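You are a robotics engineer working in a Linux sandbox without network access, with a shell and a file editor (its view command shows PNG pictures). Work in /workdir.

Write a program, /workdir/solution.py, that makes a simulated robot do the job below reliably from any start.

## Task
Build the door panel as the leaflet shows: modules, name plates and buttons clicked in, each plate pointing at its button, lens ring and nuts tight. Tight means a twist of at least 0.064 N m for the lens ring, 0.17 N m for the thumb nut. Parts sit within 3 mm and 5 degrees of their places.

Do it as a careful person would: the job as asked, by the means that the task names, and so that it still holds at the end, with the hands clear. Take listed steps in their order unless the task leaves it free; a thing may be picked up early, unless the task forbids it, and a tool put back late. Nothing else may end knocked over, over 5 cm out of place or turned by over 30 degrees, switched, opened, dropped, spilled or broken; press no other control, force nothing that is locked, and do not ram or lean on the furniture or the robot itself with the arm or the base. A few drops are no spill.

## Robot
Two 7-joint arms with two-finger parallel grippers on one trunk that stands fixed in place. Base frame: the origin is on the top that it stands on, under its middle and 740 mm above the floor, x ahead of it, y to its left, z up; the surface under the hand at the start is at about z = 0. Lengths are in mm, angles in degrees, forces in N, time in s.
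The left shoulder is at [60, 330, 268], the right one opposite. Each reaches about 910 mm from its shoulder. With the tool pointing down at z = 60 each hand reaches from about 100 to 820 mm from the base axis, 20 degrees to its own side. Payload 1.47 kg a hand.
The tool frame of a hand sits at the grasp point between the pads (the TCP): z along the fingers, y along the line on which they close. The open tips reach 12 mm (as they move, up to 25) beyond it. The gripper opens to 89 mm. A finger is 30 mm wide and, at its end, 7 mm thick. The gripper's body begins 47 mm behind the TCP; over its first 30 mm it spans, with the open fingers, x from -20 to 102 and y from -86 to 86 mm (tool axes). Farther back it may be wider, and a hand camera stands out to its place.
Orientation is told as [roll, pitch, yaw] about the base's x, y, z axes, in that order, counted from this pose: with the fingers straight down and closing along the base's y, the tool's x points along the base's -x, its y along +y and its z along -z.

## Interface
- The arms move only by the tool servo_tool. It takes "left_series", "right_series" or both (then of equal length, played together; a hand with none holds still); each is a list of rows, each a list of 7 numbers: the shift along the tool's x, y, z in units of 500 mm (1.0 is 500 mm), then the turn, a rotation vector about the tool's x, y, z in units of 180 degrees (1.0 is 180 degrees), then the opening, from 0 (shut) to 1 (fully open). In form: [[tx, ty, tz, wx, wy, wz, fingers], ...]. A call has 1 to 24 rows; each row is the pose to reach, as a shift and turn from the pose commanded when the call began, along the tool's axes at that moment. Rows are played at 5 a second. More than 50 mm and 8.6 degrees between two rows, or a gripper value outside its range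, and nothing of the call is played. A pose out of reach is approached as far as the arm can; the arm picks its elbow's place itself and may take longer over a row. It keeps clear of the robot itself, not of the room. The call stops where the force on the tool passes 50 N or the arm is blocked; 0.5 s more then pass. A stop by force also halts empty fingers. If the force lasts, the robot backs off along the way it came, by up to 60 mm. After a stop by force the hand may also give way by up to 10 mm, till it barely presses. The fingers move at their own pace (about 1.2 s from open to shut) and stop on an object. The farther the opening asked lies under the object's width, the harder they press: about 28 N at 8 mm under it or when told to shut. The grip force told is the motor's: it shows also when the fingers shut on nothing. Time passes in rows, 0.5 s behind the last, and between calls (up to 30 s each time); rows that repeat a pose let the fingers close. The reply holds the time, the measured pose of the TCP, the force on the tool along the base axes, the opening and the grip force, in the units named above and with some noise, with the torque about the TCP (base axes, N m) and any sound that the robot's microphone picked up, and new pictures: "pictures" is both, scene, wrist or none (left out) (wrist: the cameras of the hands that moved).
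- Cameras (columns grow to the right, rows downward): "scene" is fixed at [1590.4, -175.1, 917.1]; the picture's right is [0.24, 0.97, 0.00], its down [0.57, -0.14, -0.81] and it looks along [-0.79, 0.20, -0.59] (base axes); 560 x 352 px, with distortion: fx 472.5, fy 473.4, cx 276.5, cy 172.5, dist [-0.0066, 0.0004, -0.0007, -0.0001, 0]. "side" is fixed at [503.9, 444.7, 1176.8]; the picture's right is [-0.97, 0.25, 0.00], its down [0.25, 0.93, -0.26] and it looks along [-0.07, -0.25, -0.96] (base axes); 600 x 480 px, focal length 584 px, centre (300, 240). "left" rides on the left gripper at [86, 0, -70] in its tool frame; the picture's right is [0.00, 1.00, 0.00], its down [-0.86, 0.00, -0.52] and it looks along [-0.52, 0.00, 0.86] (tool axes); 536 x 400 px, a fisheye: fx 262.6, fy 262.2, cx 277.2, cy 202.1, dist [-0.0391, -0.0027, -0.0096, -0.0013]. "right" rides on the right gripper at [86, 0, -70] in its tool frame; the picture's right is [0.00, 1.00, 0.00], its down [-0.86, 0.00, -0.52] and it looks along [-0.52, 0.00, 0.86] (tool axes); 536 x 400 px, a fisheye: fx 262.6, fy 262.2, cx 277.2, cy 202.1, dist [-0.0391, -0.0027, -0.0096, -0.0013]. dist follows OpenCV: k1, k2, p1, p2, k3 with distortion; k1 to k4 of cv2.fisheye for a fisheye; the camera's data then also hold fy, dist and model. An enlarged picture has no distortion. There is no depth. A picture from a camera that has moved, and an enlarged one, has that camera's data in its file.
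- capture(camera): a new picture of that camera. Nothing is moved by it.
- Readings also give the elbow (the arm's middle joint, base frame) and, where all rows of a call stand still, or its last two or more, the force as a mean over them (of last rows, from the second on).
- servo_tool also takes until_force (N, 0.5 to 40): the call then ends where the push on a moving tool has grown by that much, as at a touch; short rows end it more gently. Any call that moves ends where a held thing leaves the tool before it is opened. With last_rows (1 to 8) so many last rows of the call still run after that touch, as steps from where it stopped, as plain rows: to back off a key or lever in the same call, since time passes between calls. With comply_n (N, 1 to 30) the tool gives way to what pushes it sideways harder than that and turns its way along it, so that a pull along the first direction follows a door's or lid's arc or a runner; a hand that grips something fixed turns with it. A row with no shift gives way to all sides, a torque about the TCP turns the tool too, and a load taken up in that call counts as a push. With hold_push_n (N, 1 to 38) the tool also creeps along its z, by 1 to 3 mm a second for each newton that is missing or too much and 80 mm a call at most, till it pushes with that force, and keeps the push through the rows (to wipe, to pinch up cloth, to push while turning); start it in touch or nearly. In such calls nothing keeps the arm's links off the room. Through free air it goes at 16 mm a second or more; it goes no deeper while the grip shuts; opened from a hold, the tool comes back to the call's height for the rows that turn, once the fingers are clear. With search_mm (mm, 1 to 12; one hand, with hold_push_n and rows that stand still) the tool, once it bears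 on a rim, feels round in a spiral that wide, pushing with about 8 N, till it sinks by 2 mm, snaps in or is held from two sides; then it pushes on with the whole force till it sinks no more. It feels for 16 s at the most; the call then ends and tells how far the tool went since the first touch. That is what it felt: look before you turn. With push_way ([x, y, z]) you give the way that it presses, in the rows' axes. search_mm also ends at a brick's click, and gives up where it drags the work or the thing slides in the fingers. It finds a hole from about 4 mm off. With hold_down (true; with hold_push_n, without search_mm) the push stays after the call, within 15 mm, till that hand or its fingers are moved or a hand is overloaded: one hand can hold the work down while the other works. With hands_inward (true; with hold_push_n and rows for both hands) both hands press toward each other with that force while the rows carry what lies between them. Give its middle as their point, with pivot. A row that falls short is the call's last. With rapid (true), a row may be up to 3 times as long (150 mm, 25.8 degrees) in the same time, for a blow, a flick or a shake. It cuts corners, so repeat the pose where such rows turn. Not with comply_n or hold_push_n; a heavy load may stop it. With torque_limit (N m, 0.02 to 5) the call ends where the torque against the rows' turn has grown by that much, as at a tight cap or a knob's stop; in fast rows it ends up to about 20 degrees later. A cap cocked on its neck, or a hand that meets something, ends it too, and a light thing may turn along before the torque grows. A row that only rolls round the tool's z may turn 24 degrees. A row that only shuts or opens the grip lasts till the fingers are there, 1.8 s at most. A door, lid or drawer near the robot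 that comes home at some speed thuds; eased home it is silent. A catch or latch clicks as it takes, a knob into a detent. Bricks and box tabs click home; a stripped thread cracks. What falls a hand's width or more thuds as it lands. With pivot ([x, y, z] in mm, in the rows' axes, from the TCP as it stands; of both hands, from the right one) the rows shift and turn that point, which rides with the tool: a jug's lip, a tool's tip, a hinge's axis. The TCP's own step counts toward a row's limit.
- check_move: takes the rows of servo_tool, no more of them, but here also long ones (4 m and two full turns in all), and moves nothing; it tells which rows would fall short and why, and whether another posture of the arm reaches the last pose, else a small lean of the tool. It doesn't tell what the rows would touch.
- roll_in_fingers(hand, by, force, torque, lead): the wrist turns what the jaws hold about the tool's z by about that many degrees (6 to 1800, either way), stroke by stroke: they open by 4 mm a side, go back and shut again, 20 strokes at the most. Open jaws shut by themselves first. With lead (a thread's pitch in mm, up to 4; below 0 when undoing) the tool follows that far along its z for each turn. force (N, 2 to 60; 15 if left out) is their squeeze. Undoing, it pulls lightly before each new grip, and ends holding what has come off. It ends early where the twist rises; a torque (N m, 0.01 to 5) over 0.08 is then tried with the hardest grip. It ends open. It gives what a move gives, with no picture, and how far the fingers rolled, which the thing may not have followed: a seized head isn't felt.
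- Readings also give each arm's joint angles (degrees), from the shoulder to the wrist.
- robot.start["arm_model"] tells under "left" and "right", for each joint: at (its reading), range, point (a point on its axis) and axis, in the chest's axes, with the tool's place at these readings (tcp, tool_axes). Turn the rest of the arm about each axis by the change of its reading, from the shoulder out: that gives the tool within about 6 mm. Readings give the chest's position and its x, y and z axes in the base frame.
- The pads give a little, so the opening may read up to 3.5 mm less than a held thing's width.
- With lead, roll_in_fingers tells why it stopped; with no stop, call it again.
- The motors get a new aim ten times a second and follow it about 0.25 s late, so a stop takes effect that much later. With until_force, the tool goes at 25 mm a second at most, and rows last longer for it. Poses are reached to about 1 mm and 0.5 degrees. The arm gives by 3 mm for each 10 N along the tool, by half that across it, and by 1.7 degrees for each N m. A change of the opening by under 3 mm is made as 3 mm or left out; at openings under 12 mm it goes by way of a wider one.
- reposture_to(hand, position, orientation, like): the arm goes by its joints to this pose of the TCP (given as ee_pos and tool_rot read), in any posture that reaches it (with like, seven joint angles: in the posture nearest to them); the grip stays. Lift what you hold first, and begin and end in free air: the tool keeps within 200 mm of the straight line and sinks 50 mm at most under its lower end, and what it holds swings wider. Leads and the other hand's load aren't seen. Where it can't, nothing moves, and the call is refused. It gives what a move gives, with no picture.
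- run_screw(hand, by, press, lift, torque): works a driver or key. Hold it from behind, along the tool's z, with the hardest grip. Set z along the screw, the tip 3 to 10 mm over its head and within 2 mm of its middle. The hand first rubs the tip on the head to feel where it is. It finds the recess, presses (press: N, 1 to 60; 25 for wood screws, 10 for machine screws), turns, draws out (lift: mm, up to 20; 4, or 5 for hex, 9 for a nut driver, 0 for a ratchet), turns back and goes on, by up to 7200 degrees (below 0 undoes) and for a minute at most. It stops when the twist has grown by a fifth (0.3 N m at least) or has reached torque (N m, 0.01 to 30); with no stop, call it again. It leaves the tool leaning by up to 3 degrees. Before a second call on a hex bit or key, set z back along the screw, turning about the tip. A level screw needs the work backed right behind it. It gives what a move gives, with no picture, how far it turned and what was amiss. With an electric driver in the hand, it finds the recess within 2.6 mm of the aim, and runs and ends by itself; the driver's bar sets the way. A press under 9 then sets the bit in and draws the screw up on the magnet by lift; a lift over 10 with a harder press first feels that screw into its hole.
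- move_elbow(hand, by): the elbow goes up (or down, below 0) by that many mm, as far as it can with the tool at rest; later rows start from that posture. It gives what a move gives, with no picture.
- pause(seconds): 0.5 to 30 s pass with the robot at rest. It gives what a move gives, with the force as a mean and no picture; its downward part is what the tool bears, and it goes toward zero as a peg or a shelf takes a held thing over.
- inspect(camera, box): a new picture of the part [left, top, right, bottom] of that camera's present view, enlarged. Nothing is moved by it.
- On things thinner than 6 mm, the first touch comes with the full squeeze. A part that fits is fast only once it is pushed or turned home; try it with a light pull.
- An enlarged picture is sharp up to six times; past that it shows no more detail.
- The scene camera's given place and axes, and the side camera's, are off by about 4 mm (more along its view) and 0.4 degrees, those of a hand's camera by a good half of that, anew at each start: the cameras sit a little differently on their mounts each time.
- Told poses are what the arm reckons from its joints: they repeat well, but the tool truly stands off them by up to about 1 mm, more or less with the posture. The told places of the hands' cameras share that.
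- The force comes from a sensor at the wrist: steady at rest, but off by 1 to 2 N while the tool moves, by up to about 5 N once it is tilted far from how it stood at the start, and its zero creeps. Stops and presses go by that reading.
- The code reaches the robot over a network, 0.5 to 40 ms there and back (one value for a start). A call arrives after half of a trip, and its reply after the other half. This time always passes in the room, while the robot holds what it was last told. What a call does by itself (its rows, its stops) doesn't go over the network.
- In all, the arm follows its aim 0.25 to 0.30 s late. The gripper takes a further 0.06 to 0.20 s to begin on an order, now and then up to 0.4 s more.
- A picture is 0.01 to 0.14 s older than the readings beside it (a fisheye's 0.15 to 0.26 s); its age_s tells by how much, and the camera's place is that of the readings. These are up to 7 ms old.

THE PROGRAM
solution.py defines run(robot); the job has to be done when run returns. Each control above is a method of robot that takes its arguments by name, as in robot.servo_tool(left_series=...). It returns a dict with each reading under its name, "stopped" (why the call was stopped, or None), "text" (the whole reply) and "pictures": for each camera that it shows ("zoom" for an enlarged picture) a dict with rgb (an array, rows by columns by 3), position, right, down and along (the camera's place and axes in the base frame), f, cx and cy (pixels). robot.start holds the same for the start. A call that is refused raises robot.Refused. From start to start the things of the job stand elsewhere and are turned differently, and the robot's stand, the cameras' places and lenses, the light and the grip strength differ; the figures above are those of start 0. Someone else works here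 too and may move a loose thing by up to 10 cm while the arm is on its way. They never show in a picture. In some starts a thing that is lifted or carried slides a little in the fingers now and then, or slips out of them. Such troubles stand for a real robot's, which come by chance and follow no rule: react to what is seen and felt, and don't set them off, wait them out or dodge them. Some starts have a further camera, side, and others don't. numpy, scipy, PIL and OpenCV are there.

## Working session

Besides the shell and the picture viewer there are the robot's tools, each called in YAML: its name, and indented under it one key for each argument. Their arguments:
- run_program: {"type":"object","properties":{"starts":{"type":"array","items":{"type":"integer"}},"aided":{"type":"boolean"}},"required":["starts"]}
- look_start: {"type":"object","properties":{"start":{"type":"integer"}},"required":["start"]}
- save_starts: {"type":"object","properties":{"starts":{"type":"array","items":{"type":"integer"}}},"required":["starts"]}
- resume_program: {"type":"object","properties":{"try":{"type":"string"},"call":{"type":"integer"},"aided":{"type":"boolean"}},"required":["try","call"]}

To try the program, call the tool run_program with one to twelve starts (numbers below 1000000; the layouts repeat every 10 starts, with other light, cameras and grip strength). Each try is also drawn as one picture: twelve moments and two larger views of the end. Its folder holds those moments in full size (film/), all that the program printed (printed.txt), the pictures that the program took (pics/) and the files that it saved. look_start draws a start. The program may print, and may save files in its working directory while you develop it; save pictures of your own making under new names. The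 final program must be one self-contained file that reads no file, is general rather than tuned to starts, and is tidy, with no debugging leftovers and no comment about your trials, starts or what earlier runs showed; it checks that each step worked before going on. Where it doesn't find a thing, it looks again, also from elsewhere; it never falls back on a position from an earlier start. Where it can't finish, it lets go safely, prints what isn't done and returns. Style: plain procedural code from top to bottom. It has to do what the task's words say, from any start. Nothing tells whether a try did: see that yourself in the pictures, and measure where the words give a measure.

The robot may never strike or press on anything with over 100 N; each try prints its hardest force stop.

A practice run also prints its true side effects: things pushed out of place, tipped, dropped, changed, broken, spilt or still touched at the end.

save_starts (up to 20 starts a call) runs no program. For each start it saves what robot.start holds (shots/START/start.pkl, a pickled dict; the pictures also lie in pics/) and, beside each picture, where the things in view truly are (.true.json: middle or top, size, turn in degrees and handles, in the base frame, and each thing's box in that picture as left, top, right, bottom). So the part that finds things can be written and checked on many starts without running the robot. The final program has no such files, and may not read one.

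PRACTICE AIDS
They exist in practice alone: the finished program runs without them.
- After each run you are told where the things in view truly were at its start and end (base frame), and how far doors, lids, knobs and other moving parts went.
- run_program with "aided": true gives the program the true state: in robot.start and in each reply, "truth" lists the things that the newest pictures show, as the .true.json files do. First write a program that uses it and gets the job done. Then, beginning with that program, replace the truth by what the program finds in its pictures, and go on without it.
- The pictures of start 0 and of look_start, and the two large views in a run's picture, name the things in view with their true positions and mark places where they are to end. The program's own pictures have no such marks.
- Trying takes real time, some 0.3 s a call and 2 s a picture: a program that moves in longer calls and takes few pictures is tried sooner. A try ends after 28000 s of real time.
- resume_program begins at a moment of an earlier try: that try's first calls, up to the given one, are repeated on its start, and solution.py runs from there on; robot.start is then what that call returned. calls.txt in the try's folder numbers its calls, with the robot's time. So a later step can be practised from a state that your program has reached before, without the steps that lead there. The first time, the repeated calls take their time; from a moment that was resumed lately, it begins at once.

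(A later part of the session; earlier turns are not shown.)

```bash
cd /workdir && cat src/a_base.py src/b_models.py src/c_fit.py
```

```text
"""Builds the door panel: modules, lens ring, name plates, buttons, rails, end blocks, thumb nuts.

The hand cameras find every part by fitting its edges in several pictures. Each part is then
taken by the hand that reaches it, measured again between the fingers, set in, pressed or screwed
home, and checked. Lengths are in mm, angles in degrees, poses are 4 x 4 matrices.
"""
from contextlib import suppress
from functools import lru_cache
from itertools import combinations, product

import cv2
import numpy as np
from scipy import ndimage
from scipy.spatial.transform import Rotation


class Trouble(Exception):
    """A step did not go as planned."""


# ---------------------------------------------------------------- geometry
# Most of these take a stack of poses or points as well as a single one.

def vec(*values):
    return np.array(values, float)


def length(v):
    return np.linalg.norm(v, axis=-1)


def unit(v):
    return v / np.maximum(length(v), 1e-9)[..., None]


def wrap(angle):
    return (angle + 180) % 360 - 180


def heading(v):
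    return np.degrees(np.arctan2(v[..., 1], v[..., 0]))


def angle_between(a, b):
    return np.degrees(np.arccos(np.clip(np.sum(unit(a) * unit(b), -1), -1, 1)))


def pose(shift=(0, 0, 0), turn=(0, 0, 0)):
    """The pose with this origin and this rotation vector."""
    shift, turn = np.broadcast_arrays(np.asarray(shift, float), np.asarray(turn, float))
    T = np.zeros((*shift.shape[:-1], 4, 4))
    T[..., :3, :3] = Rotation.from_rotvec(np.radians(turn).reshape(-1, 3)).as_matrix().reshape(*shift.shape, 3)
    T[..., :3, 3], T[..., 3, 3] = shift, 1
    return T


def pose_of_axes(x, y, z, origin):
    T = np.eye(4)
    T[:3] = np.array([x, y, z, origin], float).T
    T[:3, :3] = Rotation.from_matrix(T[:3, :3]).as_matrix()
    return T


def spin(angle):
    return pose(turn=np.multiply.outer(angle, UP))


def lifted(T, height):
    return pose(np.multiply.outer(height, UP)) @ T


def inverse(T):
    return np.linalg.inv(T)


def apply(T, points):
    points = np.asarray(points, float)
    origin = T[..., :3, 3] if points.ndim == 1 else T[..., None, :3, 3]
    return points @ np.swapaxes(T[..., :3, :3], -1, -2) + origin


def turn_of(T):
    return np.degrees(Rotation.from_matrix(T[..., :3, :3].reshape(-1, 3, 3)).as_rotvec()).reshape(*T.shape[:-2], 3)


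def turn_onto(a, b):
    """The shortest rotation vector that brings direction a onto b."""
    return unit(np.cross(a, b + vec(0, 1e-7, 0))) * angle_between(a, b)[..., None]


def turned_about(T, point, turn):
    return pose(point, turn) @ pose(-np.asarray(point)) @ T


UP = vec(0, 0, 1)
DOWN = pose(turn=(0, 180, 0))


# ---------------------------------------------------------------- shapes
# A body is a list of edge samples and a list of convex solids. An edge sample is a row: point,
# tangent, the normals of the two faces that meet there, polarity (1: brighter on the left,
# -1: darker, 0: unknown), whether it shows only as a contour, and weight.

def edge(a, b, normal, other, polarity=0, contour=0, weight=1.0, step=2.5):
    a, b = np.asarray(a, float), np.asarray(b, float)
    count = max(1, round(length(b - a) / step))
    return [[*(a + (b - a) * (k + 0.5) / count), *unit(b - a), *normal, *other, polarity, contour, weight]
            for k in range(count)]


def circle(x, y, z, radius, polarity=0, wall=False, facing=1, weight=1.0):
    """A level circle: the rim of a cylinder's wall, or else a mark or a hole."""
    outs = spin(np.linspace(0, 360, max(12, round(2.8 * radius)), endpoint=False))[:, :3, 0]
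    return [[*(vec(x, y, z) + radius * out), *np.cross(UP, out), *(facing * UP), *(out if wall else facing * UP),
             polarity, 0, weight] for out in outs]


def rectangle(x0, x1, y0, y1):
    return [(x0, y0), (x1, y0), (x1, y1), (x0, y1)]


def outline(corners, z, polarity=0, weight=1.0, step=2.5):
    return [row for a, b in zip(corners, corners[1:] + corners[:1])
            for row in edge((*a, z), (*b, z), UP, UP, polarity, 0, weight, step)]


def solid(corners, z0, z1):
    """A convex prism as its planes (normal, offset) and its corner points."""
    a = np.array([(*c, 0) for c in corners], float)
    normals = unit(np.cross(np.roll(a, -1, 0) - a, UP))
    planes = np.r_[np.c_[normals, np.sum(normals * a, 1)], [[0, 0, 1, z1], [0, 0, -1, -z0]]]
    return dict(planes=planes, corners=np.r_[a + z0 * UP, a + z1 * UP])


def prism(corners, z0, z1, bevel=0.0, step=2.5):
    body = solid(corners, z0, z1)
    rows, count, inset = [], len(corners), bevel / 2
    for k in range(count):
        a, b = vec(*corners[k], 0), vec(*corners[(k + 1) % count], 0)
        normal, before = body["planes"][k, :3], body["planes"][(k - 1) % count, :3]
        for z, face in ((z1 - inset, UP), (z0 + inset, -UP)):
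            shift = z * UP - inset * normal
            rows += edge(a + shift, b + shift, face, normal, step=step)
        a = a - inset * (normal + before)
        rows += edge(a + z0 * UP, a + z1 * UP, normal, before, step=step)
    return rows, [body]


def box(x0, x1, y0, y1, z0, z1, bevel=0.0, step=2.5):
    return prism(rectangle(x0, x1, y0, y1), z0, z1, bevel, step)


def post(x, y, radius, z0, z1):
    return solid([(x, y) + radius * out for out in spin(np.arange(0, 360, 30))[:, :2, 0]], z0, z1)


def cylinder(x, y, radius, z0, z1, step=2.5):
    rows = circle(x, y, z1, radius, wall=True) + circle(x, y, z0, radius, wall=True, facing=-1)
    outs = spin(np.arange(0, 361, 10))[:, :3, 0]
    for a, b in zip(outs, outs[1:]):
        foot = vec(x, y, 0) + radius * unit(a + b)
        rows += edge(foot + z0 * UP, foot + z1 * UP, a, b, contour=1, step=step)
    return rows, [post(x, y, radius, z0, z1)]


def moved(body, T):
    rows, R = np.array(body[0]), T[:3, :3]
    rows[:, :12] = np.c_[apply(T, rows[:, :3]), (rows[:, 3:12].reshape(-1, 3) @ R.T).reshape(-1, 9)]
    return list(rows), [dict(corners=apply(T, s["corners"]), planes=np.c_[
        s["planes"][:, :3] @ R.T, s["planes"][:, 3] + s["planes"][:, :3] @ R.T @ T[:3, 3]]) for s in body[1]]


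def shape(bodies, marks=(), extra=()):
    """Bodies joined, with marks that only show and extra solids that only take room."""
    solids = [s for _, group in bodies for s in group] + list(extra)
    rims = np.array([row for rows, _ in bodies for row in rows])
    corners = np.concatenate([s["corners"] for s in solids])
    low, high, cores = corners.min(0), corners.max(0), [s["corners"].mean(0) for s in solids]
    return dict(edges=np.array([*rims, *marks]), solids=solids, corners=corners, middle=(low + high) / 2,
                size=high - low, points=np.r_[corners, cores, rims[rims[:, 13] == 0, :3][::2]])


def distance(solids, points):
    """How far each point is from the solids, negative inside: exact for boxes, else rather less."""
    result = np.inf
    for s in solids:
        over = points @ s["planes"][:, :3].T - s["planes"][:, 3]
        far = over.max(-1)
        result = np.minimum(result, np.where(far > 0, length(np.maximum(over, 0)), far) if over.shape[-1] == 6 else far)
    return result


def tip_reach(gap):
    """How far the finger tips reach beyond the TCP."""
    return np.interp(gap, (0, 15, 30, 50, 70, 89), (24.7, 25.6, 25.3, 23.3, 18.9, 12.6))


@lru_cache(maxsize=None)
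def hand_shape(narrow, wide):
    """The room that a hand takes while its fingers go between two openings."""
    tip, bodies = tip_reach(narrow), []
    for side, (half, near, far, front, back) in product((-1, 1), FINGER):
        ys = sorted((side * (narrow / 2 + near), side * (wide / 2 + far)))
        bodies.append(box(-half, half, *ys, tip - back, tip - front, step=2.5 if front < 20 else 8))
    return shape(bodies + [box(*limits, step=10) for limits in HAND_BODY] + [prism(HAND_SECTION, -165, -80, step=10)])


def module_shape(half, bodies, marks):
    return shape([box(-half, half, -27, 27, 0, 29.4)] + bodies, marks)


FINGER = ((15.8, 0, 7, 0, 40), (8.5, 7, 14.5, 7, 40), (15, 3, 19, 40, 75), (10, 19, 48, 52, 100))
HAND_BODY = ((-25, 30, -54, 54, -80, -47), (-56, -39, -17, 17, -123, -82), (39, 110, -16, 16, -125, -66))
HAND_SECTION = [(39, -32), (39, 32), (18, 54), (-18, 54), (-39, 32), (-39, -32), (-18, -54), (18, -54)]

MAT_TOP, PANEL_TOP = 8.0, 30.0
BAYS = {"camera": -101.0, "speaker": -49.0, "reader": -5.0}
ROWS = {"white": 38.0, "yellow": 72.0, "green": 106.0}
PLATE_Y, BUTTON_Y, RAIL_Y, PIN_X, PIN_Y, STUD_X = -10.9, 17.1, 35.0, 90.0, 34.5, 144.0
PINS = list(product((-PIN_X, PIN_X), (-PIN_Y, PIN_Y)))
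FRAMES = [rectangle(x - 9.5, x + 9.5, PLATE_Y - 15.7, PLATE_Y + 15.7) for x in ROWS.values()]

SHAPES = {
    "camera": module_shape(25.9, [cylinder(0, 0, 9.5, 29.4, 35)], circle(0, 0, 36, 5.8, -1, weight=2) + [
        row for x, y in product((-19, 19), (-20, 20)) for row in circle(x, y, 30, 1.9, 1)]),
    "speaker": module_shape(22, [], [
        row for x in range(-15, 16, 5) for row in outline(rectangle(x - 1.1, x + 1.1, -19, 19), 30.3, -1, step=5)]),
    "reader": module_shape(18, [], [
        row for r in (3.9, 7.9, 11.9) for row in circle(0, 0, 30, r, -1) + circle(0, 0, 30, r + 1.2, 1)]),
    "ring": shape([cylinder(0, 0, 14.5, 0, 11)],
                  circle(0, 0, 11, 10.5, weight=1.5) + circle(0, 0, 0, 10.5, facing=-1, weight=1.5)),
    "plate": shape([box(-9, 9, -15, 15, 0, 5.9, 0.2), prism([(-9, -15), (9, -15), (9, 8), (0, 15), (-9, 8)], 5.9, 15)]),
    "button": shape([cylinder(0, 0, 7.95, 0.5, 15)],
                    circle(0, 0, 16.1, 4.95) + circle(0, 0, 16.1, 5.9) + circle(0, 0, 16.1, 6.9, weight=0.5)),
    "rail": shape([box(-127, 127, -7, 7, 0, 10.2, 0.6, 5), box(-117, 117, 4, 7, 10.2, 30.1, 0.7, 5)],
                  [row for x in (-PIN_X, PIN_X) for row in circle(x, -0.5, 10, 3.25, -1, weight=3)
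                   + circle(x, -0.5, 0, 3.25, 1, facing=-1, weight=3)]),
    "block": shape([box(-16, 16, -42, 42, 0, 20, 0.4), box(-25.2, -16, 29, 42, 10.3, 20, 0.3),
                    box(-25.2, -16, -42, -29, 10.3, 20, 0.3)],
                   circle(0, 0, 20, 3.7, -1, weight=2) + circle(0, 0, 0, 3.7, 1, facing=-1, weight=2)),
    "nut": shape([cylinder(0, 0, 11.5, 4.8, 14.9), cylinder(0, 0, 7.1, 0, 4.8)], circle(0, 0, 0, 3.2, 1, facing=-1),
                 [post(0, 0, 5, 14, 16)]),
    "panel": shape([box(-159.6, 159.6, -42.2, 42.2, 0, PANEL_TOP, 0.5, 4)],
                   outline(rectangle(-128.9, 128.9, -28.75, 28.75), PANEL_TOP, -1, step=4)
                   + [row for x in ROWS.values() for row in circle(x, BUTTON_Y, 36, 8.75, -1, weight=2)
                      + circle(x, BUTTON_Y, 36, 10.2, 1, weight=2)]
                   + [row for corners in FRAMES for row in outline(corners, 35.1, -1, 0.5)]
                   + [row for x, y in PINS for row in circle(x, y, 38, 1.2, 1)]
                   + [row for x in (-STUD_X, STUD_X) for row in cylinder(x, 0, 2.95, 32, 58)[0] if row[13]],
                   [solid(rectangle(26, 118, -29, 28), PANEL_TOP, 35.3)]
                   + [solid(rectangle(x - 19, x + 19, -51, 51), 0, 16) for x in (-151, 151)]
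                   + [post(x, y, 2.5, PANEL_TOP, 38) for x, y in PINS]
                   + [post(x, 0, 3, PANEL_TOP, 60) for x in (-STUD_X, STUD_X)]),
    "mat": shape([box(-400, 400, -185, 85, -MAT_TOP, 0, step=10)]),
    "leaflet": shape([box(-210, 210, 0, 302, -3, 0, step=8),
                      moved(box(-210, 210, 0, 190, -4, 0, step=8), pose((0, 0, -2), (-60, 0, 0)))],
                     outline(rectangle(8.8, 192.8, 21.8, 70.4), 0, -1, step=5)
                     + outline(rectangle(-201, 0, 8.8, 96.4), 0, weight=0.5, step=8)
                     + outline(rectangle(-101, 101, 96.4, 184.8), 0, weight=0.5, step=8)),
    "table": shape([box(-2000, 2000, -2000, 2000, -200, 0, step=4000)]),
    "trunk": shape([box(-130, 58, -27, 27, 60, 90, step=5), box(-260, -35, -35, 35, 90, 700, step=20),
                    cylinder(0, 0, 50, 0, 60, 100)]),
    "column": shape([cylinder(0, 0, 64, 0, 15, 100), cylinder(0, 0, 50, 15, 330, 400),
                     box(-115, -45, -30, 30, 0, 110, step=20)]),
}
# A rail's long edges look much the same either way round: its ends and holes have to tell.
SHAPES["rail"]["edges"][:, 14] = np.where(np.abs(SHAPES["rail"]["edges"][:, 3]) > 0.999, 0.3, 2.5)
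SHAPES["station"] = shape([(SHAPES[kind]["edges"], SHAPES[kind]["solids"]) for kind in ("panel", "mat")])

# For each kind: the turn about its z after which it looks the same (0: round), and the directions
# in its frame that can point up when it lies on a top.
SIDES = [(1, 0, 0), (0, 1, 0)]
PERIOD = dict(camera=180, speaker=180, reader=180, ring=0, plate=360, button=0, rail=360, block=360, nut=0, panel=360)
RESTS = dict.fromkeys(BAYS, [UP, -UP] + SIDES) | dict(
    ring=[UP, SIDES[1]], button=[UP, -UP, SIDES[1]], nut=[UP, -UP, SIDES[1]], panel=[UP],
    plate=[UP, -UP, (-1, 0, 0)] + SIDES, block=[UP, -UP, (-1, 0, 0)] + SIDES, rail=[UP, (0, -1, 0), (0, 0.87, -0.49)])
LARGE, SMALL = (*BAYS, "rail", "block"), ("ring", "plate", "button", "nut")


# ---------------------------------------------------------------- fitting shapes to pictures
# A view is an enlarged hand picture with its lens data, the tool's pose and the
# hand's name. MOUNT holds each camera's pose on its tool.

MOUNT = {}


def make_view(picture, hand, tool, gap):
    rgb = picture["rgb"].astype(np.float32)
    red, green, blue = rgb[..., 0], rgb[..., 1], rgb[..., 2]
    colour = cv2.GaussianBlur(np.dstack([(red + green + blue) / 3, 0.6 * (red - green),
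                                         0.3 * (red + green) - 0.6 * blue]), (0, 0), 1.1)
    gx, gy = (cv2.Sobel(colour, cv2.CV_32F, *d, ksize=3) / 8 for d in ((1, 0), (0, 1)))
    grain = np.percentile(np.sqrt(np.sum(gx ** 2 + gy ** 2, 2))[::4, ::4], 25)
    fingers = hand_shape(round(gap), round(gap))["solids"][:2 * len(FINGER)]
    return dict(rgb=picture["rgb"], colour=colour, grain=grain, hand=hand, tool=tool, fingers=fingers, f=picture["f"],
                centre=vec(picture["cx"], picture["cy"]))


def eye(view):
    return view["tool"] @ MOUNT[view["hand"]]


def project(view, points):
    local = apply(inverse(eye(view)), points)
    return view["centre"] + view["f"] * local[..., :2] / np.maximum(local[..., 2:], 1)


def in_picture(view, pixels, margin=3):
    return np.all((pixels > margin) & (pixels < np.array(view["rgb"].shape[1::-1]) - 1 - margin), -1)


def sample(image, pixels):
    flat = pixels.reshape(len(pixels), -1, 2).astype(np.float32)
    values = cv2.remap(image, flat, None, cv2.INTER_LINEAR, borderMode=cv2.BORDER_REPLICATE)
    return values.reshape(*pixels.shape[:-1], *image.shape[2:])


def hidden(solids, points, origin, shrink):
    """Whether the solids, shrunk a little, lie between the points and the origin."""
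    result = np.zeros(len(points), bool)
    for s in solids:
        normals, offsets = s["planes"][:, :3], s["planes"][:, 3:]
        room, beyond = offsets - shrink - normals @ points.T, offsets - shrink - normals @ origin[:, None]
        share = room / (room - beyond + 1e-9)
        enter, leave = np.where(room < beyond, share, 0).max(0), np.where(room > beyond, share, 1).min(0)
        result |= np.maximum(enter, 0) < np.minimum(leave, 1)
    return result


def seen(view, points, others=()):
    """Whether points are in the picture and not behind the fingers or other things."""
    origin = eye(view)[:3, 3]
    visible = in_picture(view, project(view, points))
    for solids, T in [(view["fingers"], view["tool"]), *((o["form"]["solids"], o["pose"]) for o in others)]:
        back = inverse(T)
        visible[visible] &= ~hidden(solids, apply(back, points[visible]), apply(back, origin), 0.3)
    return visible


def facing_edges(edges, origin, least):
    """The edge samples that lie on a face turned toward the origin, or on the contour."""
    sight = unit(origin - edges[:, :3])
    first, second = np.sum(sight * edges[:, 6:9], 1), np.sum(sight * edges[:, 9:12], 1)
    return edges[np.where(edges[:, 13] > 0, first * second < 0, np.maximum(first, second) > least)]


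def visible_edges(form, T, view, others=()):
    origin = apply(inverse(T), eye(view)[:3, 3])
    edges = facing_edges(form["edges"], origin, 0.1)
    edges = edges[seen(view, apply(T, edges[:, :3]), others)]
    return edges[~hidden(form["solids"], edges[:, :3], origin, 0.5)]


def edge_profiles(edges, T, view, reach):
    """The strength (0 to 1) of the picture's edges across each edge sample, within reach mm."""
    points = apply(T, edges[:, :3])
    pixels = project(view, points)
    along = unit(project(view, points + 0.1 * edges[:, 3:6] @ T[:3, :3].T) - pixels)
    left = np.c_[along[:, 1], -along[:, 0]]
    scale = view["f"] / np.linalg.norm(points.mean(0) - eye(view)[:3, 3])
    span = max(reach * scale, 1.2)
    offsets = np.linspace(-1, 1, 2 * int(np.clip(1.5 * span, 4, 20)) + 1) * 1.5 * span
    grid = pixels[:, None] + offsets[:, None] * left[:, None]
    slide = max(0.6 * scale, 1)
    behind, here, ahead = (sample(view["colour"], grid + k * slide * along[:, None]) for k in (-1, 0, 1))
    across = np.gradient(behind + here + ahead, axis=1) / (3 * (offsets[1] - offsets[0]))
    skew = (ahead - behind) / (2 * slide)
    strength = np.maximum(np.linalg.norm(across, axis=2) - 1.5 * np.linalg.norm(skew, axis=2) - view["grain"], 0)
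    strength[edges[:, 12:13] * across[..., 0] < 0] = 0
    return points, left, offsets, span, strength


def nearest_edges(edges, T, view, reach):
    """For each edge sample, the offset in pixels to the likeliest edge and the trust in it."""
    points, left, offsets, span, strength = edge_profiles(edges, T, view, reach)
    before, here, after = strength[:, :-2], strength[:, 1:-1], strength[:, 2:]
    trust = here / (here + 1 + 1.5 * view["grain"]) * ((here >= before) & (here > after))
    merit = trust * np.exp(-0.5 * (offsets[1:-1] / span) ** 2)
    row, best = np.arange(len(edges)), np.argmax(merit, 1)
    a, b, c = before[row, best], here[row, best], after[row, best]
    offset = offsets[1:-1][best] + (offsets[1] - offsets[0]) * 0.5 * (c - a) / np.maximum(2 * b - a - c, 1e-6)
    return points, left, offset, span, trust[row, best]


def edge_score(form, T, views, others=(), tolerance=0.6):
    """The share (0 to 1) of the shape's visible edges that the views show, less what chance would give."""
    found = total = 0.0
    for view in views:
        edges = visible_edges(form, T, view, others)
        if len(edges):
            for shift, share in ((0, 0), 1), ((3.3, 3.3), -0.25), ((3.3, -3.3), -0.25):
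                _, _, offset, span, trust = nearest_edges(edges, pose(tolerance * vec(*shift, 0)) @ T, view, tolerance)
                found += share * np.sum(edges[:, 14] * trust * np.exp(-0.5 * np.minimum(offset / span, 5) ** 2))
            total += np.sum(edges[:, 14])
    return found / (total + 8)


def fit(form, start, views, slack, reaches, others=(), mount_of=None):
    """Moves a shape from its start pose until its edges lie on those in the views.

    slack is the likely error of the start: three shifts of the shape's middle and three turns,
    along the shape's own axes. reaches are the distances searched, round by round. With mount_of,
    that hand's camera mount is fitted too.
    """
    T = start.copy()
    centre = pose(form["middle"])
    stiffness = 1 / np.r_[slack[:3], np.radians(slack[3:]), 2, 2, 2, np.radians([0.4] * 3)] ** 2
    mount_start = MOUNT[mount_of].copy() if mount_of else None
    for count, reach in enumerate(reaches):
        blocks, errors, weights = [], [], []
        if count % 3 == 0:
            visible = [visible_edges(form, T, view, others) for view in views]
        for view, edges in zip(views, visible):
            if len(edges) < 4:
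                continue
            points, left, offset, span, trust = nearest_edges(edges, T, view, reach)
            E = eye(view)
            local = apply(inverse(E), points)
            pull = np.c_[left, -np.sum(left * local[:, :2], 1) / local[:, 2]]
            own = pull @ E[:3, :3].T @ T[:3, :3]
            block = np.c_[own, np.cross(edges[:, :3] - form["middle"], own), -pull, -np.cross(local, pull)]
            blocks.append(block * np.repeat((1, view["hand"] == mount_of), 6))
            errors.append(offset * local[:, 2] / view["f"])
            weights.append(trust * edges[:, 14])
        if not blocks:
            break
        J, error, weight = np.concatenate(blocks), np.concatenate(errors), np.concatenate(weights)
        drifts = [inverse(start @ centre) @ T @ centre, inverse(mount_start) @ MOUNT[mount_of] if mount_of else pose()]
        drift = np.concatenate([np.r_[d[:3, 3], np.radians(turn_of(d))] for d in drifts])
        step = np.zeros(12)
        for width in (reach, reach / 2, reach / 3, reach / 3):
            w = weight / (1 + ((error - J @ step) / width) ** 2) ** 2 / (0.6 + reach) ** 2
            step = np.linalg.solve(J.T @ (J * w[:, None]) + np.diag(stiffness), J.T @ (w * error) - stiffness * drift)
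        T = T @ centre @ pose(step[:3], np.degrees(step[3:6])) @ inverse(centre)
        if mount_of:
            MOUNT[mount_of] = MOUNT[mount_of] @ pose(step[6:9], np.degrees(step[9:]))
    return T
```

```bash
cd /workdir && cat src/d_arm.py src/e_room.py src/f_move.py
```

```text
# ---------------------------------------------------------------- the arms

HANDS = ("left", "right")
OTHER = {"left": "right", "right": "left"}
MIRROR = {"left": -1, "right": 1}
ELBOWS = (0, -25, 25, -50, 50, -115, -135, -155)  # beyond 90, the shoulder's housing goes to the outer side
PARKED = {"left": ((65, 540, 380, 0, 0, 0), -115), "right": ((8, 290, 430, 0, 0, 0), 0)}  # polar pose and elbow
ARM = {}


def learn_arm(hand, start):
    model = start["arm_model"][hand]
    chest = pose_of_axes(*start["chest axes"], start["chest position"])
    points = apply(chest, model["point"])
    ARM[hand] = dict(at=np.array(model["at"]), range=np.array(model["range"]), points=points, shoulder=points[1],
                     axes=unit(np.array(model["axis"]) @ chest[:3, :3].T),
                     tcp=chest @ pose_of_axes(*model["tool_axes"], model["tcp"]))
    home = from_polar(hand, PARKED[hand][0])
    ARM[hand].update(home=home, parked=posture(hand, home[None], PARKED[hand][1])[0])


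def forward(hand, joints):
    """The joints' points and axes and the tool's pose, for each row of joint angles."""
    arm = ARM[hand]
    steps = pose(arm["points"], arm["axes"] * (joints - arm["at"])[..., None]) @ pose(-arm["points"])
    for k in range(1, 7):
        steps[:, k] = steps[:, k - 1] @ steps[:, k]
    points, axes = ((steps[..., :3, :3] @ arm[key][..., None])[..., 0] for key in ("points", "axes"))
    return points + steps[..., :3, 3], axes, steps[:, 6] @ arm["tcp"]


def solve(hand, poses, joints, free, rounds):
    """Joint angles for the tool poses, from the given ones on, and how far they miss."""
    for _ in range(rounds):
        points, axes, T = forward(hand, joints)
        error = np.c_[poses[:, :3, 3] - T[:, :3, 3], 300 * np.radians(turn_of(poses @ inverse(T)))]
        J = np.concatenate([np.cross(axes, T[:, None, :3, 3] - points), 300 * axes], 2) * free[:, None]
        step = np.degrees(J @ np.linalg.solve(np.swapaxes(J, 1, 2) @ J + 50 * np.eye(6), error[..., None]))[..., 0]
        joints = joints + step / np.maximum(np.abs(step).max(1, keepdims=True) / 30, 1)
    return joints, length(error)


def polar(hand, T):
    """A tool pose as bearing, distance and height from the shoulder, and its lean and facing there."""
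    out = T[..., :3, 3] - ARM[hand]["shoulder"] * (1, 1, 0)
    local = spin(-heading(out)) @ T
    lean = turn_onto(-UP, local[..., :3, 2])
    facing = heading((pose(turn=-lean) @ local)[..., :3, 0])
    return np.stack([heading(out), length(out[..., :2]), out[..., 2], lean[..., 0], lean[..., 1], facing], -1)


def from_polar(hand, p):
    p = np.asarray(p, float)
    shift, lean = p[..., [1, 0, 2]] * (1, 0, 1), p[..., 3:6] * (1, 1, 0)
    foot = pose(ARM[hand]["shoulder"] * (1, 1, 0))
    return foot @ spin(p[..., 0]) @ pose(shift, lean) @ spin(p[..., 5] + 180) @ DOWN


def posture(hand, poses, elbow):
    """The joint angles for each tool pose with the elbow swung by this angle, and how far they miss."""
    p = polar(hand, poses)
    joints = np.tile(vec(0, 15 if abs(elbow) < 90 else -15, elbow, 110, 0, 55, 0), (len(poses), 1))
    joints[:, 0], joints[:, 6] = MIRROR[hand] * p[:, 0] - elbow, -MIRROR[hand] * p[:, 5]
    return solve(hand, poses, joints, vec(1, 1, 0, 1, 1, 1, 1), 12)


def arm_balls(hand, joints):
    """Balls that fill the arm, from its column to the hand, four to a link: centres and radii."""
    points, axes, T = forward(hand, joints)
    shoulder, top, elbow, wrist, flange = (points[:, k] for k in (1, 2, 3, 5, 6))
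    side, hinge, nod = (MIRROR[hand] * axes[:, k] for k in (1, 3, 5))
    upper, fore, z = unit(top - shoulder), MIRROR[hand] * axes[:, 4], T[:, :3, 2]
    knee = wrist - fore * np.sum(fore * (wrist - elbow), 1, keepdims=True)
    links = ((shoulder - 220 * UP, shoulder - 90 * UP, 52), (shoulder - 25 * side, shoulder + 65 * side, 56),
             (shoulder + 60 * side + 75 * upper, shoulder + 20 * side + 150 * upper, 68),
             (shoulder + 180 * upper, top - 30 * upper, 50), (elbow + 20 * hinge, elbow - 65 * hinge, 62),
             (0.4 * elbow + 0.6 * knee - 50 * hinge + 50 * fore, knee + 130 * fore, 50),
             (knee + 170 * fore, wrist - 60 * fore, 42), (wrist - 45 * nod, wrist + 45 * nod, 42),
             (flange - 110 * z, flange + 60 * z, 44), (apply(T, (0, 0, -30)), apply(T, (70, 0, -100)), 50))
    shares = np.linspace(0, 1, 4)
    return (np.stack([a + (b - a) * s for a, b, _ in links for s in shares], 1),
            np.repeat([radius for *_, radius in links], len(shares)))


# ---------------------------------------------------------------- what stands where
# A thing has a name, a kind, a shape and a pose. While a hand holds it, "hand" names that hand
# and "hold" is the tool's pose in the thing's frame.

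THINGS = []
ARM_MARGIN = dict(leaflet=4, trunk=8, panel=8, table=35)


def add_thing(name, kind, T):
    THINGS.append(dict(name=name, kind=kind, form=SHAPES[kind], pose=T, hand=None, hold=None, done=False))
    return THINGS[-1]


def things_of(*kinds):
    return [thing for thing in THINGS if thing["kind"] in kinds]


def resting(*but):
    """The things that no hand holds, without the given ones."""
    return [thing for thing in THINGS if not thing["hand"] and not any(thing is other for other in but)]


def held(hand):
    return next((thing for thing in THINGS if thing["hand"] == hand), None)


def centre(thing):
    return apply(thing["pose"], thing["form"]["middle"])


def corners_of(thing):
    return apply(thing["pose"], thing["form"]["corners"])


def clearance(form, poses, things, far=25.0):
    """The least distance of a shape from the things in each of its poses, up to far."""
    room = np.full(len(poses), far, float)
    for thing in things:
        other, relative = thing["form"], inverse(thing["pose"]) @ poses
        spread = apply(relative, form["corners"]) - other["middle"]
        outside = np.maximum(spread.min(1), -spread.max(1)) - other["size"] / 2
        near = np.flatnonzero((outside.max(1) < room) & (room > -3))
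        if len(near):
            inward = distance(other["solids"], apply(relative[near], form["points"])).min(1)
            outward = distance(form["solids"], apply(inverse(relative[near]), other["points"])).min(1)
            room[near] = np.minimum(room[near], np.minimum(inward, outward))
    return room


def arm_ease(hand, joints, miss):
    """How much room the arm has in each posture: to its limits, itself, the parked arm and tall things."""
    low, high = ARM[hand]["range"].T
    ease = np.minimum(joints - low, high - joints).min(1) - 5
    ease = np.minimum(ease, np.minimum(joints[:, 3] - 38, joints[:, 5] - 4))  # elbow and wrist stay bent
    balls, radii = arm_balls(hand, joints)
    for others, sizes in ((balls[:, :12], radii[:12]), (arm_balls(OTHER[hand], ARM[OTHER[hand]]["parked"])[0], radii + 12)):
        apart = length(others[:, :, None] - balls[:, None, 24:36]) - sizes[:, None] - radii[24:36]
        ease = np.minimum(ease, apart.min((1, 2)))
    for thing in things_of(*ARM_MARGIN):
        if not thing["hand"]:
            room = distance(thing["form"]["solids"], apply(inverse(thing["pose"]), balls[:, 4:36])) - radii[4:36]
            ease = np.minimum(ease, room.min(1) - ARM_MARGIN[thing["kind"]])
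    return np.where(miss < 1, ease, -100)


def strain(joints, ease):
    """A cost for postures with little room left, a swung elbow, or the wrist rolled far or nearly straight."""
    return (np.maximum(12 - ease, 0) / 6 + np.abs(joints[:, 2]) / 70 + np.maximum(np.abs(joints[:, 6]) - 110, 0) / 25
            + np.maximum(30 - joints[:, 5], 0) / 15)


def best_posture(hand, poses):
    """For each tool pose the joint angles with the least strain, and that strain (infinite if there are none)."""
    best, least = np.zeros((len(poses), 7)), np.full(len(poses), np.inf)
    hopeful = length(apply(poses, (0, 0, -230)) - ARM[hand]["shoulder"]) < 720
    for elbow in ELBOWS:
        todo = np.flatnonzero(hopeful & (least > abs(elbow) / 70 + 0.3))
        if len(todo):
            joints, miss = posture(hand, poses[todo], elbow)
            ease = arm_ease(hand, joints, miss)
            cost = np.where(ease > 0, strain(joints, ease), np.inf)
            better = cost < least[todo]
            best[todo[better]], least[todo[better]] = joints[better], cost[better]
    return best, least


# ---------------------------------------------------------------- moving and taking pictures

STATE = {}
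OPENING = {}
LENS = {}
FULL_GAP, PARTS_TOP = 88.8, 45.0


def order(control, **arguments):
    try:
        reply = getattr(STATE["robot"], control)(**arguments)
    except STATE["robot"].Refused as refusal:
        raise Trouble(f"{control} was refused: {refusal}")
    STATE.update(reply, clicks=STATE["clicks"] + ("snap" in reply["text"]))
    return reply


def tool(hand):
    turn = Rotation.from_euler("xyz", STATE[hand + "_tool_rot"], degrees=True).as_rotvec()
    return pose(STATE[hand + "_ee_pos"], np.degrees(turn)) @ DOWN


def gap(hand):
    return STATE[hand + "_finger_gap"]


def force_on(hand):
    return vec(*STATE[hand + "_wrist_force"])


def joints_of(hand):
    return np.array([STATE[hand + "_joint angles"]])


def series(hand, poses):
    steps = inverse(tool(hand)) @ np.array(poses)
    turns, fingers = turn_of(steps), np.full(len(steps), np.clip(OPENING[hand] / FULL_GAP, 0, 1))
    for before, turn in zip(turns, turns[1:]):
        if length(turn - before) > 180:
            turn -= 360 * unit(turn)
    return {hand + "_series": np.c_[steps[:, :3, 3] / 500, turns / 180, fingers].tolist()}


def play(hand, poses, **options):
    """Plays tool poses as rows of one call, and keeps track of what the hand holds."""
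    reply = order("servo_tool", **series(hand, poses), **options)
    thing = held(hand)
    if thing:
        thing["pose"] = tool(hand) @ inverse(thing["hold"])
        if gap(hand) < thing["width"] - min(5, thing["width"] / 2):
            thing.update(hand=None, lost=True)
            raise Trouble(f"the {thing['name']} slipped out of the fingers")
    return reply


def set_fingers(hand, opening):
    OPENING[hand] = opening
    return play(hand, [tool(hand)])


def follow(hand, poses):
    """Goes through poses in free air."""
    poses = list(poses)
    for _ in range(len(poses) // 22 + 4):
        stop = play(hand, poses[:22])["stopped"]
        if stop and "left the tool" not in stop:
            raise Trouble(f"the {hand} hand was {stop}")
        apart = [length(T[:3, 3] - tool(hand)[:3, 3]) + 5 * length(turn_of(T @ inverse(tool(hand)))) for T in poses[:22]]
        poses = poses[np.argmin(apart) if stop else 22:]
        if not poses:
            return
    raise Trouble(f"the {hand} hand keeps stopping")


def line(A, B, step):
    """Poses on the straight way from A to B."""
    shift, turn = B[:3, 3] - A[:3, 3], turn_of(B @ inverse(A))
    count = int(max(length(shift) / step, length(turn) / 7)) + 1
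    return [pose(shift * k / count) @ turned_about(A, A[:3, 3], turn * k / count) for k in range(1, count + 1)]


def glide(hand, T, step=30):
    follow(hand, line(tool(hand), T, step) + [T])


def settle(hand, T, tolerance):
    """Takes up what is left between the tool and its aim."""
    for _ in range(3):
        if length(tool(hand)[:3, 3] - T[:3, 3]) < tolerance and length(turn_of(T @ inverse(tool(hand)))) < tolerance:
            break
        glide(hand, T)


def touch(hand, T, force, step=5):
    """Goes straight toward T, and tells whether the tool met something on the way."""
    for _ in range(3):
        stop = play(hand, line(tool(hand), T, step)[:24], until_force=force)["stopped"]
        if not stop or "left the tool" not in stop:
            break
    return bool(stop)


def reposture(hand, T, joints):
    """Takes the arm by its joints to this tool pose, in this posture."""
    angles = Rotation.from_matrix((T @ DOWN)[:3, :3]).as_euler("xyz", degrees=True)
    order("reposture_to", hand=hand, position=T[:3, 3].tolist(), orientation=angles.tolist(), like=joints.tolist())


def swing(hand, stops, fine):
    """Tool poses through polar stops, in steps that servo_tool takes, each cut into so many parts."""
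    poses = []
    for a, b in zip(stops, stops[1:]):
        probe = from_polar(hand, np.linspace(a, b, 9))
        shifts, turns = length(np.diff(probe[:, :3, 3], axis=0)), length(turn_of(probe[1:] @ inverse(probe[:-1])))
        count = int(8 * max(shifts.max() / 44, turns.max() / 7.5)) + 1
        poses += list(from_polar(hand, np.linspace(a, b, count * fine + 1)[1:]))
    return np.array(poses)


def hand_room(hand, poses):
    """The room around the hand and what it holds in each pose; parts may lie anywhere on the table."""
    thing, narrow = held(hand), round(min(gap(hand), OPENING[hand]))
    bodies = [(thing["form"], poses @ inverse(thing["hold"]))] if thing else []
    bodies.append((hand_shape(narrow, round(max(gap(hand), OPENING[hand]))), poses))
    return np.min([np.minimum(clearance(form, T, resting()), apply(T, form["corners"])[..., 2].min(1) - PARTS_TOP)
                   for form, T in bodies], 0)


def ways(hand, target):
    """The rows of ways to the target on which the hand touches nothing, the lowest first."""
    a, b = polar(hand, tool(hand)), polar(hand, target)
    a[5] += 360 * round((-MIRROR[hand] * joints_of(hand)[0, 6] - a[5]) / 360)
    margin = min(12, *hand_room(hand, np.array([tool(hand), target]))) - 1.5
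    for rise, pull in [(None, 0), *product((0, 30, 70, 130, 210, 300), (0, 0.8))]:
        ups = [] if rise is None else [p + (0, 0, max(a[2], b[2]) + rise - p[2], 0, 0, 0) for p in (a, b)]
        for up, p in zip(ups, (a, b)):
            up[1] += np.clip(np.clip(p[1], 330, 560) - p[1], *(pull * (up[2] - p[2]) * vec(-1, 1)))
        if hand_room(hand, swing(hand, [a, *ups, b], 3)).min() >= margin:
            yield swing(hand, [a, *ups, b], 1)


def posture_costs(hand, starts, miss, poses):
    """What it costs to bring the arm into each of these postures and to follow the poses from there."""
    now, here = joints_of(hand), tool(hand)
    steps = [(joints, miss) for joints in np.linspace(now, starts, 9)]
    for T in poses:
        steps.append(solve(hand, np.tile(T, (len(starts), 1, 1)), steps[-1][0], np.ones(7), 4))
    ease = arm_ease(hand, *map(np.concatenate, zip(*steps))).reshape(len(steps), -1)
    costs = strain(steps[-1][0], ease[9:].min(0)) + np.abs(starts - now).max(1) / 200
    costs[ease.min(0) < min(0, ease[0, 0]) - 2] = np.inf
    for k in np.flatnonzero(costs < costs[0]):
        swept = forward(hand, np.linspace(now[0], starts[k], 9))[2]
        if hand_room(hand, swept @ inverse(swept[0]) @ here).min() < min(5, hand_room(hand, here[None])[0] - 3):
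            costs[k] = np.inf
    return costs


def set_elbow(hand, poses):
    """Swings the elbow, if need be, so that the arm can follow these poses; tells whether it can."""
    elbows = list(ELBOWS)
    for reluctance in (0.8, 20, 20, np.inf):
        options = [(joints_of(hand), [0])] + [posture(hand, tool(hand)[None], elbow) for elbow in elbows]
        starts, miss = map(np.concatenate, zip(*options))
        costs = posture_costs(hand, starts, miss, poses) + np.r_[0, [reluctance] * len(elbows)]
        best = np.argmin(costs)
        if best == 0:
            return costs[0] < np.inf
        del elbows[best - 1]
        with suppress(Trouble):
            reposture(hand, tool(hand), starts[best])
    return False


def in_reach(hand, poses):
    some = np.unique(np.linspace(0, len(poses) - 1, 24).round().astype(int))
    return "every row is in reach" in order("check_move", **series(hand, poses[some]))["text"]


def travel(hand, target, opening=None, alone=True):
    """Goes to the target, clear of everything; tells whether there was a way."""
    if alone:
        park(OTHER[hand])
    before = OPENING[hand]
    OPENING[hand] = before if opening is None else opening
    for poses in ways(hand, target):
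        if set_elbow(hand, poses) and in_reach(hand, poses):
            follow(hand, [*poses, target, target])
            return True
    OPENING[hand] = before
    return False


def go(hand, target, opening=None, alone=True):
    """Goes to the target, if need be by way of a pose in which the arm can change its posture freely."""
    if travel(hand, target, opening, alone):
        return
    here, there = polar(hand, tool(hand)), polar(hand, target)
    for way in ((there[0], 440, 220), (here[0], 440, 220), (20 * MIRROR[hand], 500, 320)):
        if travel(hand, from_polar(hand, (*way, 0, 0, there[5])), None, alone):
            if travel(hand, target, opening, alone):
                return
    raise Trouble(f"the {hand} hand finds no free way")


def park(hand):
    """Takes an arm out of the other's way."""
    home, parked = ARM[hand]["home"], ARM[hand]["parked"]
    if length(tool(hand)[:3, 3] - home[:3, 3]) > 30:
        go(hand, home, alone=False)
    if np.abs(joints_of(hand) - parked).max() > 20:
        with suppress(Trouble):
            reposture(hand, home, parked[0])


def photo(hand, points, border=0):
    """An enlarged picture of these points from the hand's camera."""
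    lens, local = LENS[hand], apply(inverse(tool(hand) @ MOUNT[hand]), points)
    off = np.radians(angle_between(local, UP))
    bent = off * np.polyval([*lens["dist"][::-1], 1], off ** 2)
    size = np.array(lens["rgb"].shape[1::-1]) - 1
    pixels = np.clip((lens["cx"], lens["cy"]) + lens["f"] * bent[:, None] * unit(local[:, :2]), 0, size)
    half = int(np.clip(np.ptp(pixels, axis=0).max() / 2 + lens["f"] * border / length(local).mean(), 40, 150))
    u, v = np.clip((pixels.min(0) + pixels.max(0)) / 2, half, size - half).astype(int).tolist()
    picture = order("inspect", camera=hand, box=[u - half, v - half, u + half, v + half])["pictures"]["zoom"]
    return make_view(picture, hand, tool(hand), gap(hand))


def begin(robot):
    STATE.update(robot.start, robot=robot, clicks=0, rounds=0)
    THINGS.clear()
    add_thing("table", "table", pose())
    add_thing("trunk", "trunk", pose())
    for hand in HANDS:
        learn_arm(hand, robot.start)
        add_thing(hand + " arm", "column", pose(ARM[hand]["shoulder"] * (1, 1, 0)))
        LENS[hand], OPENING[hand] = robot.start["pictures"][hand], FULL_GAP
        MOUNT[hand] = inverse(tool(hand)) @ pose_of_axes(*(LENS[hand][k] for k in ("right", "down", "along", "position")))
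```

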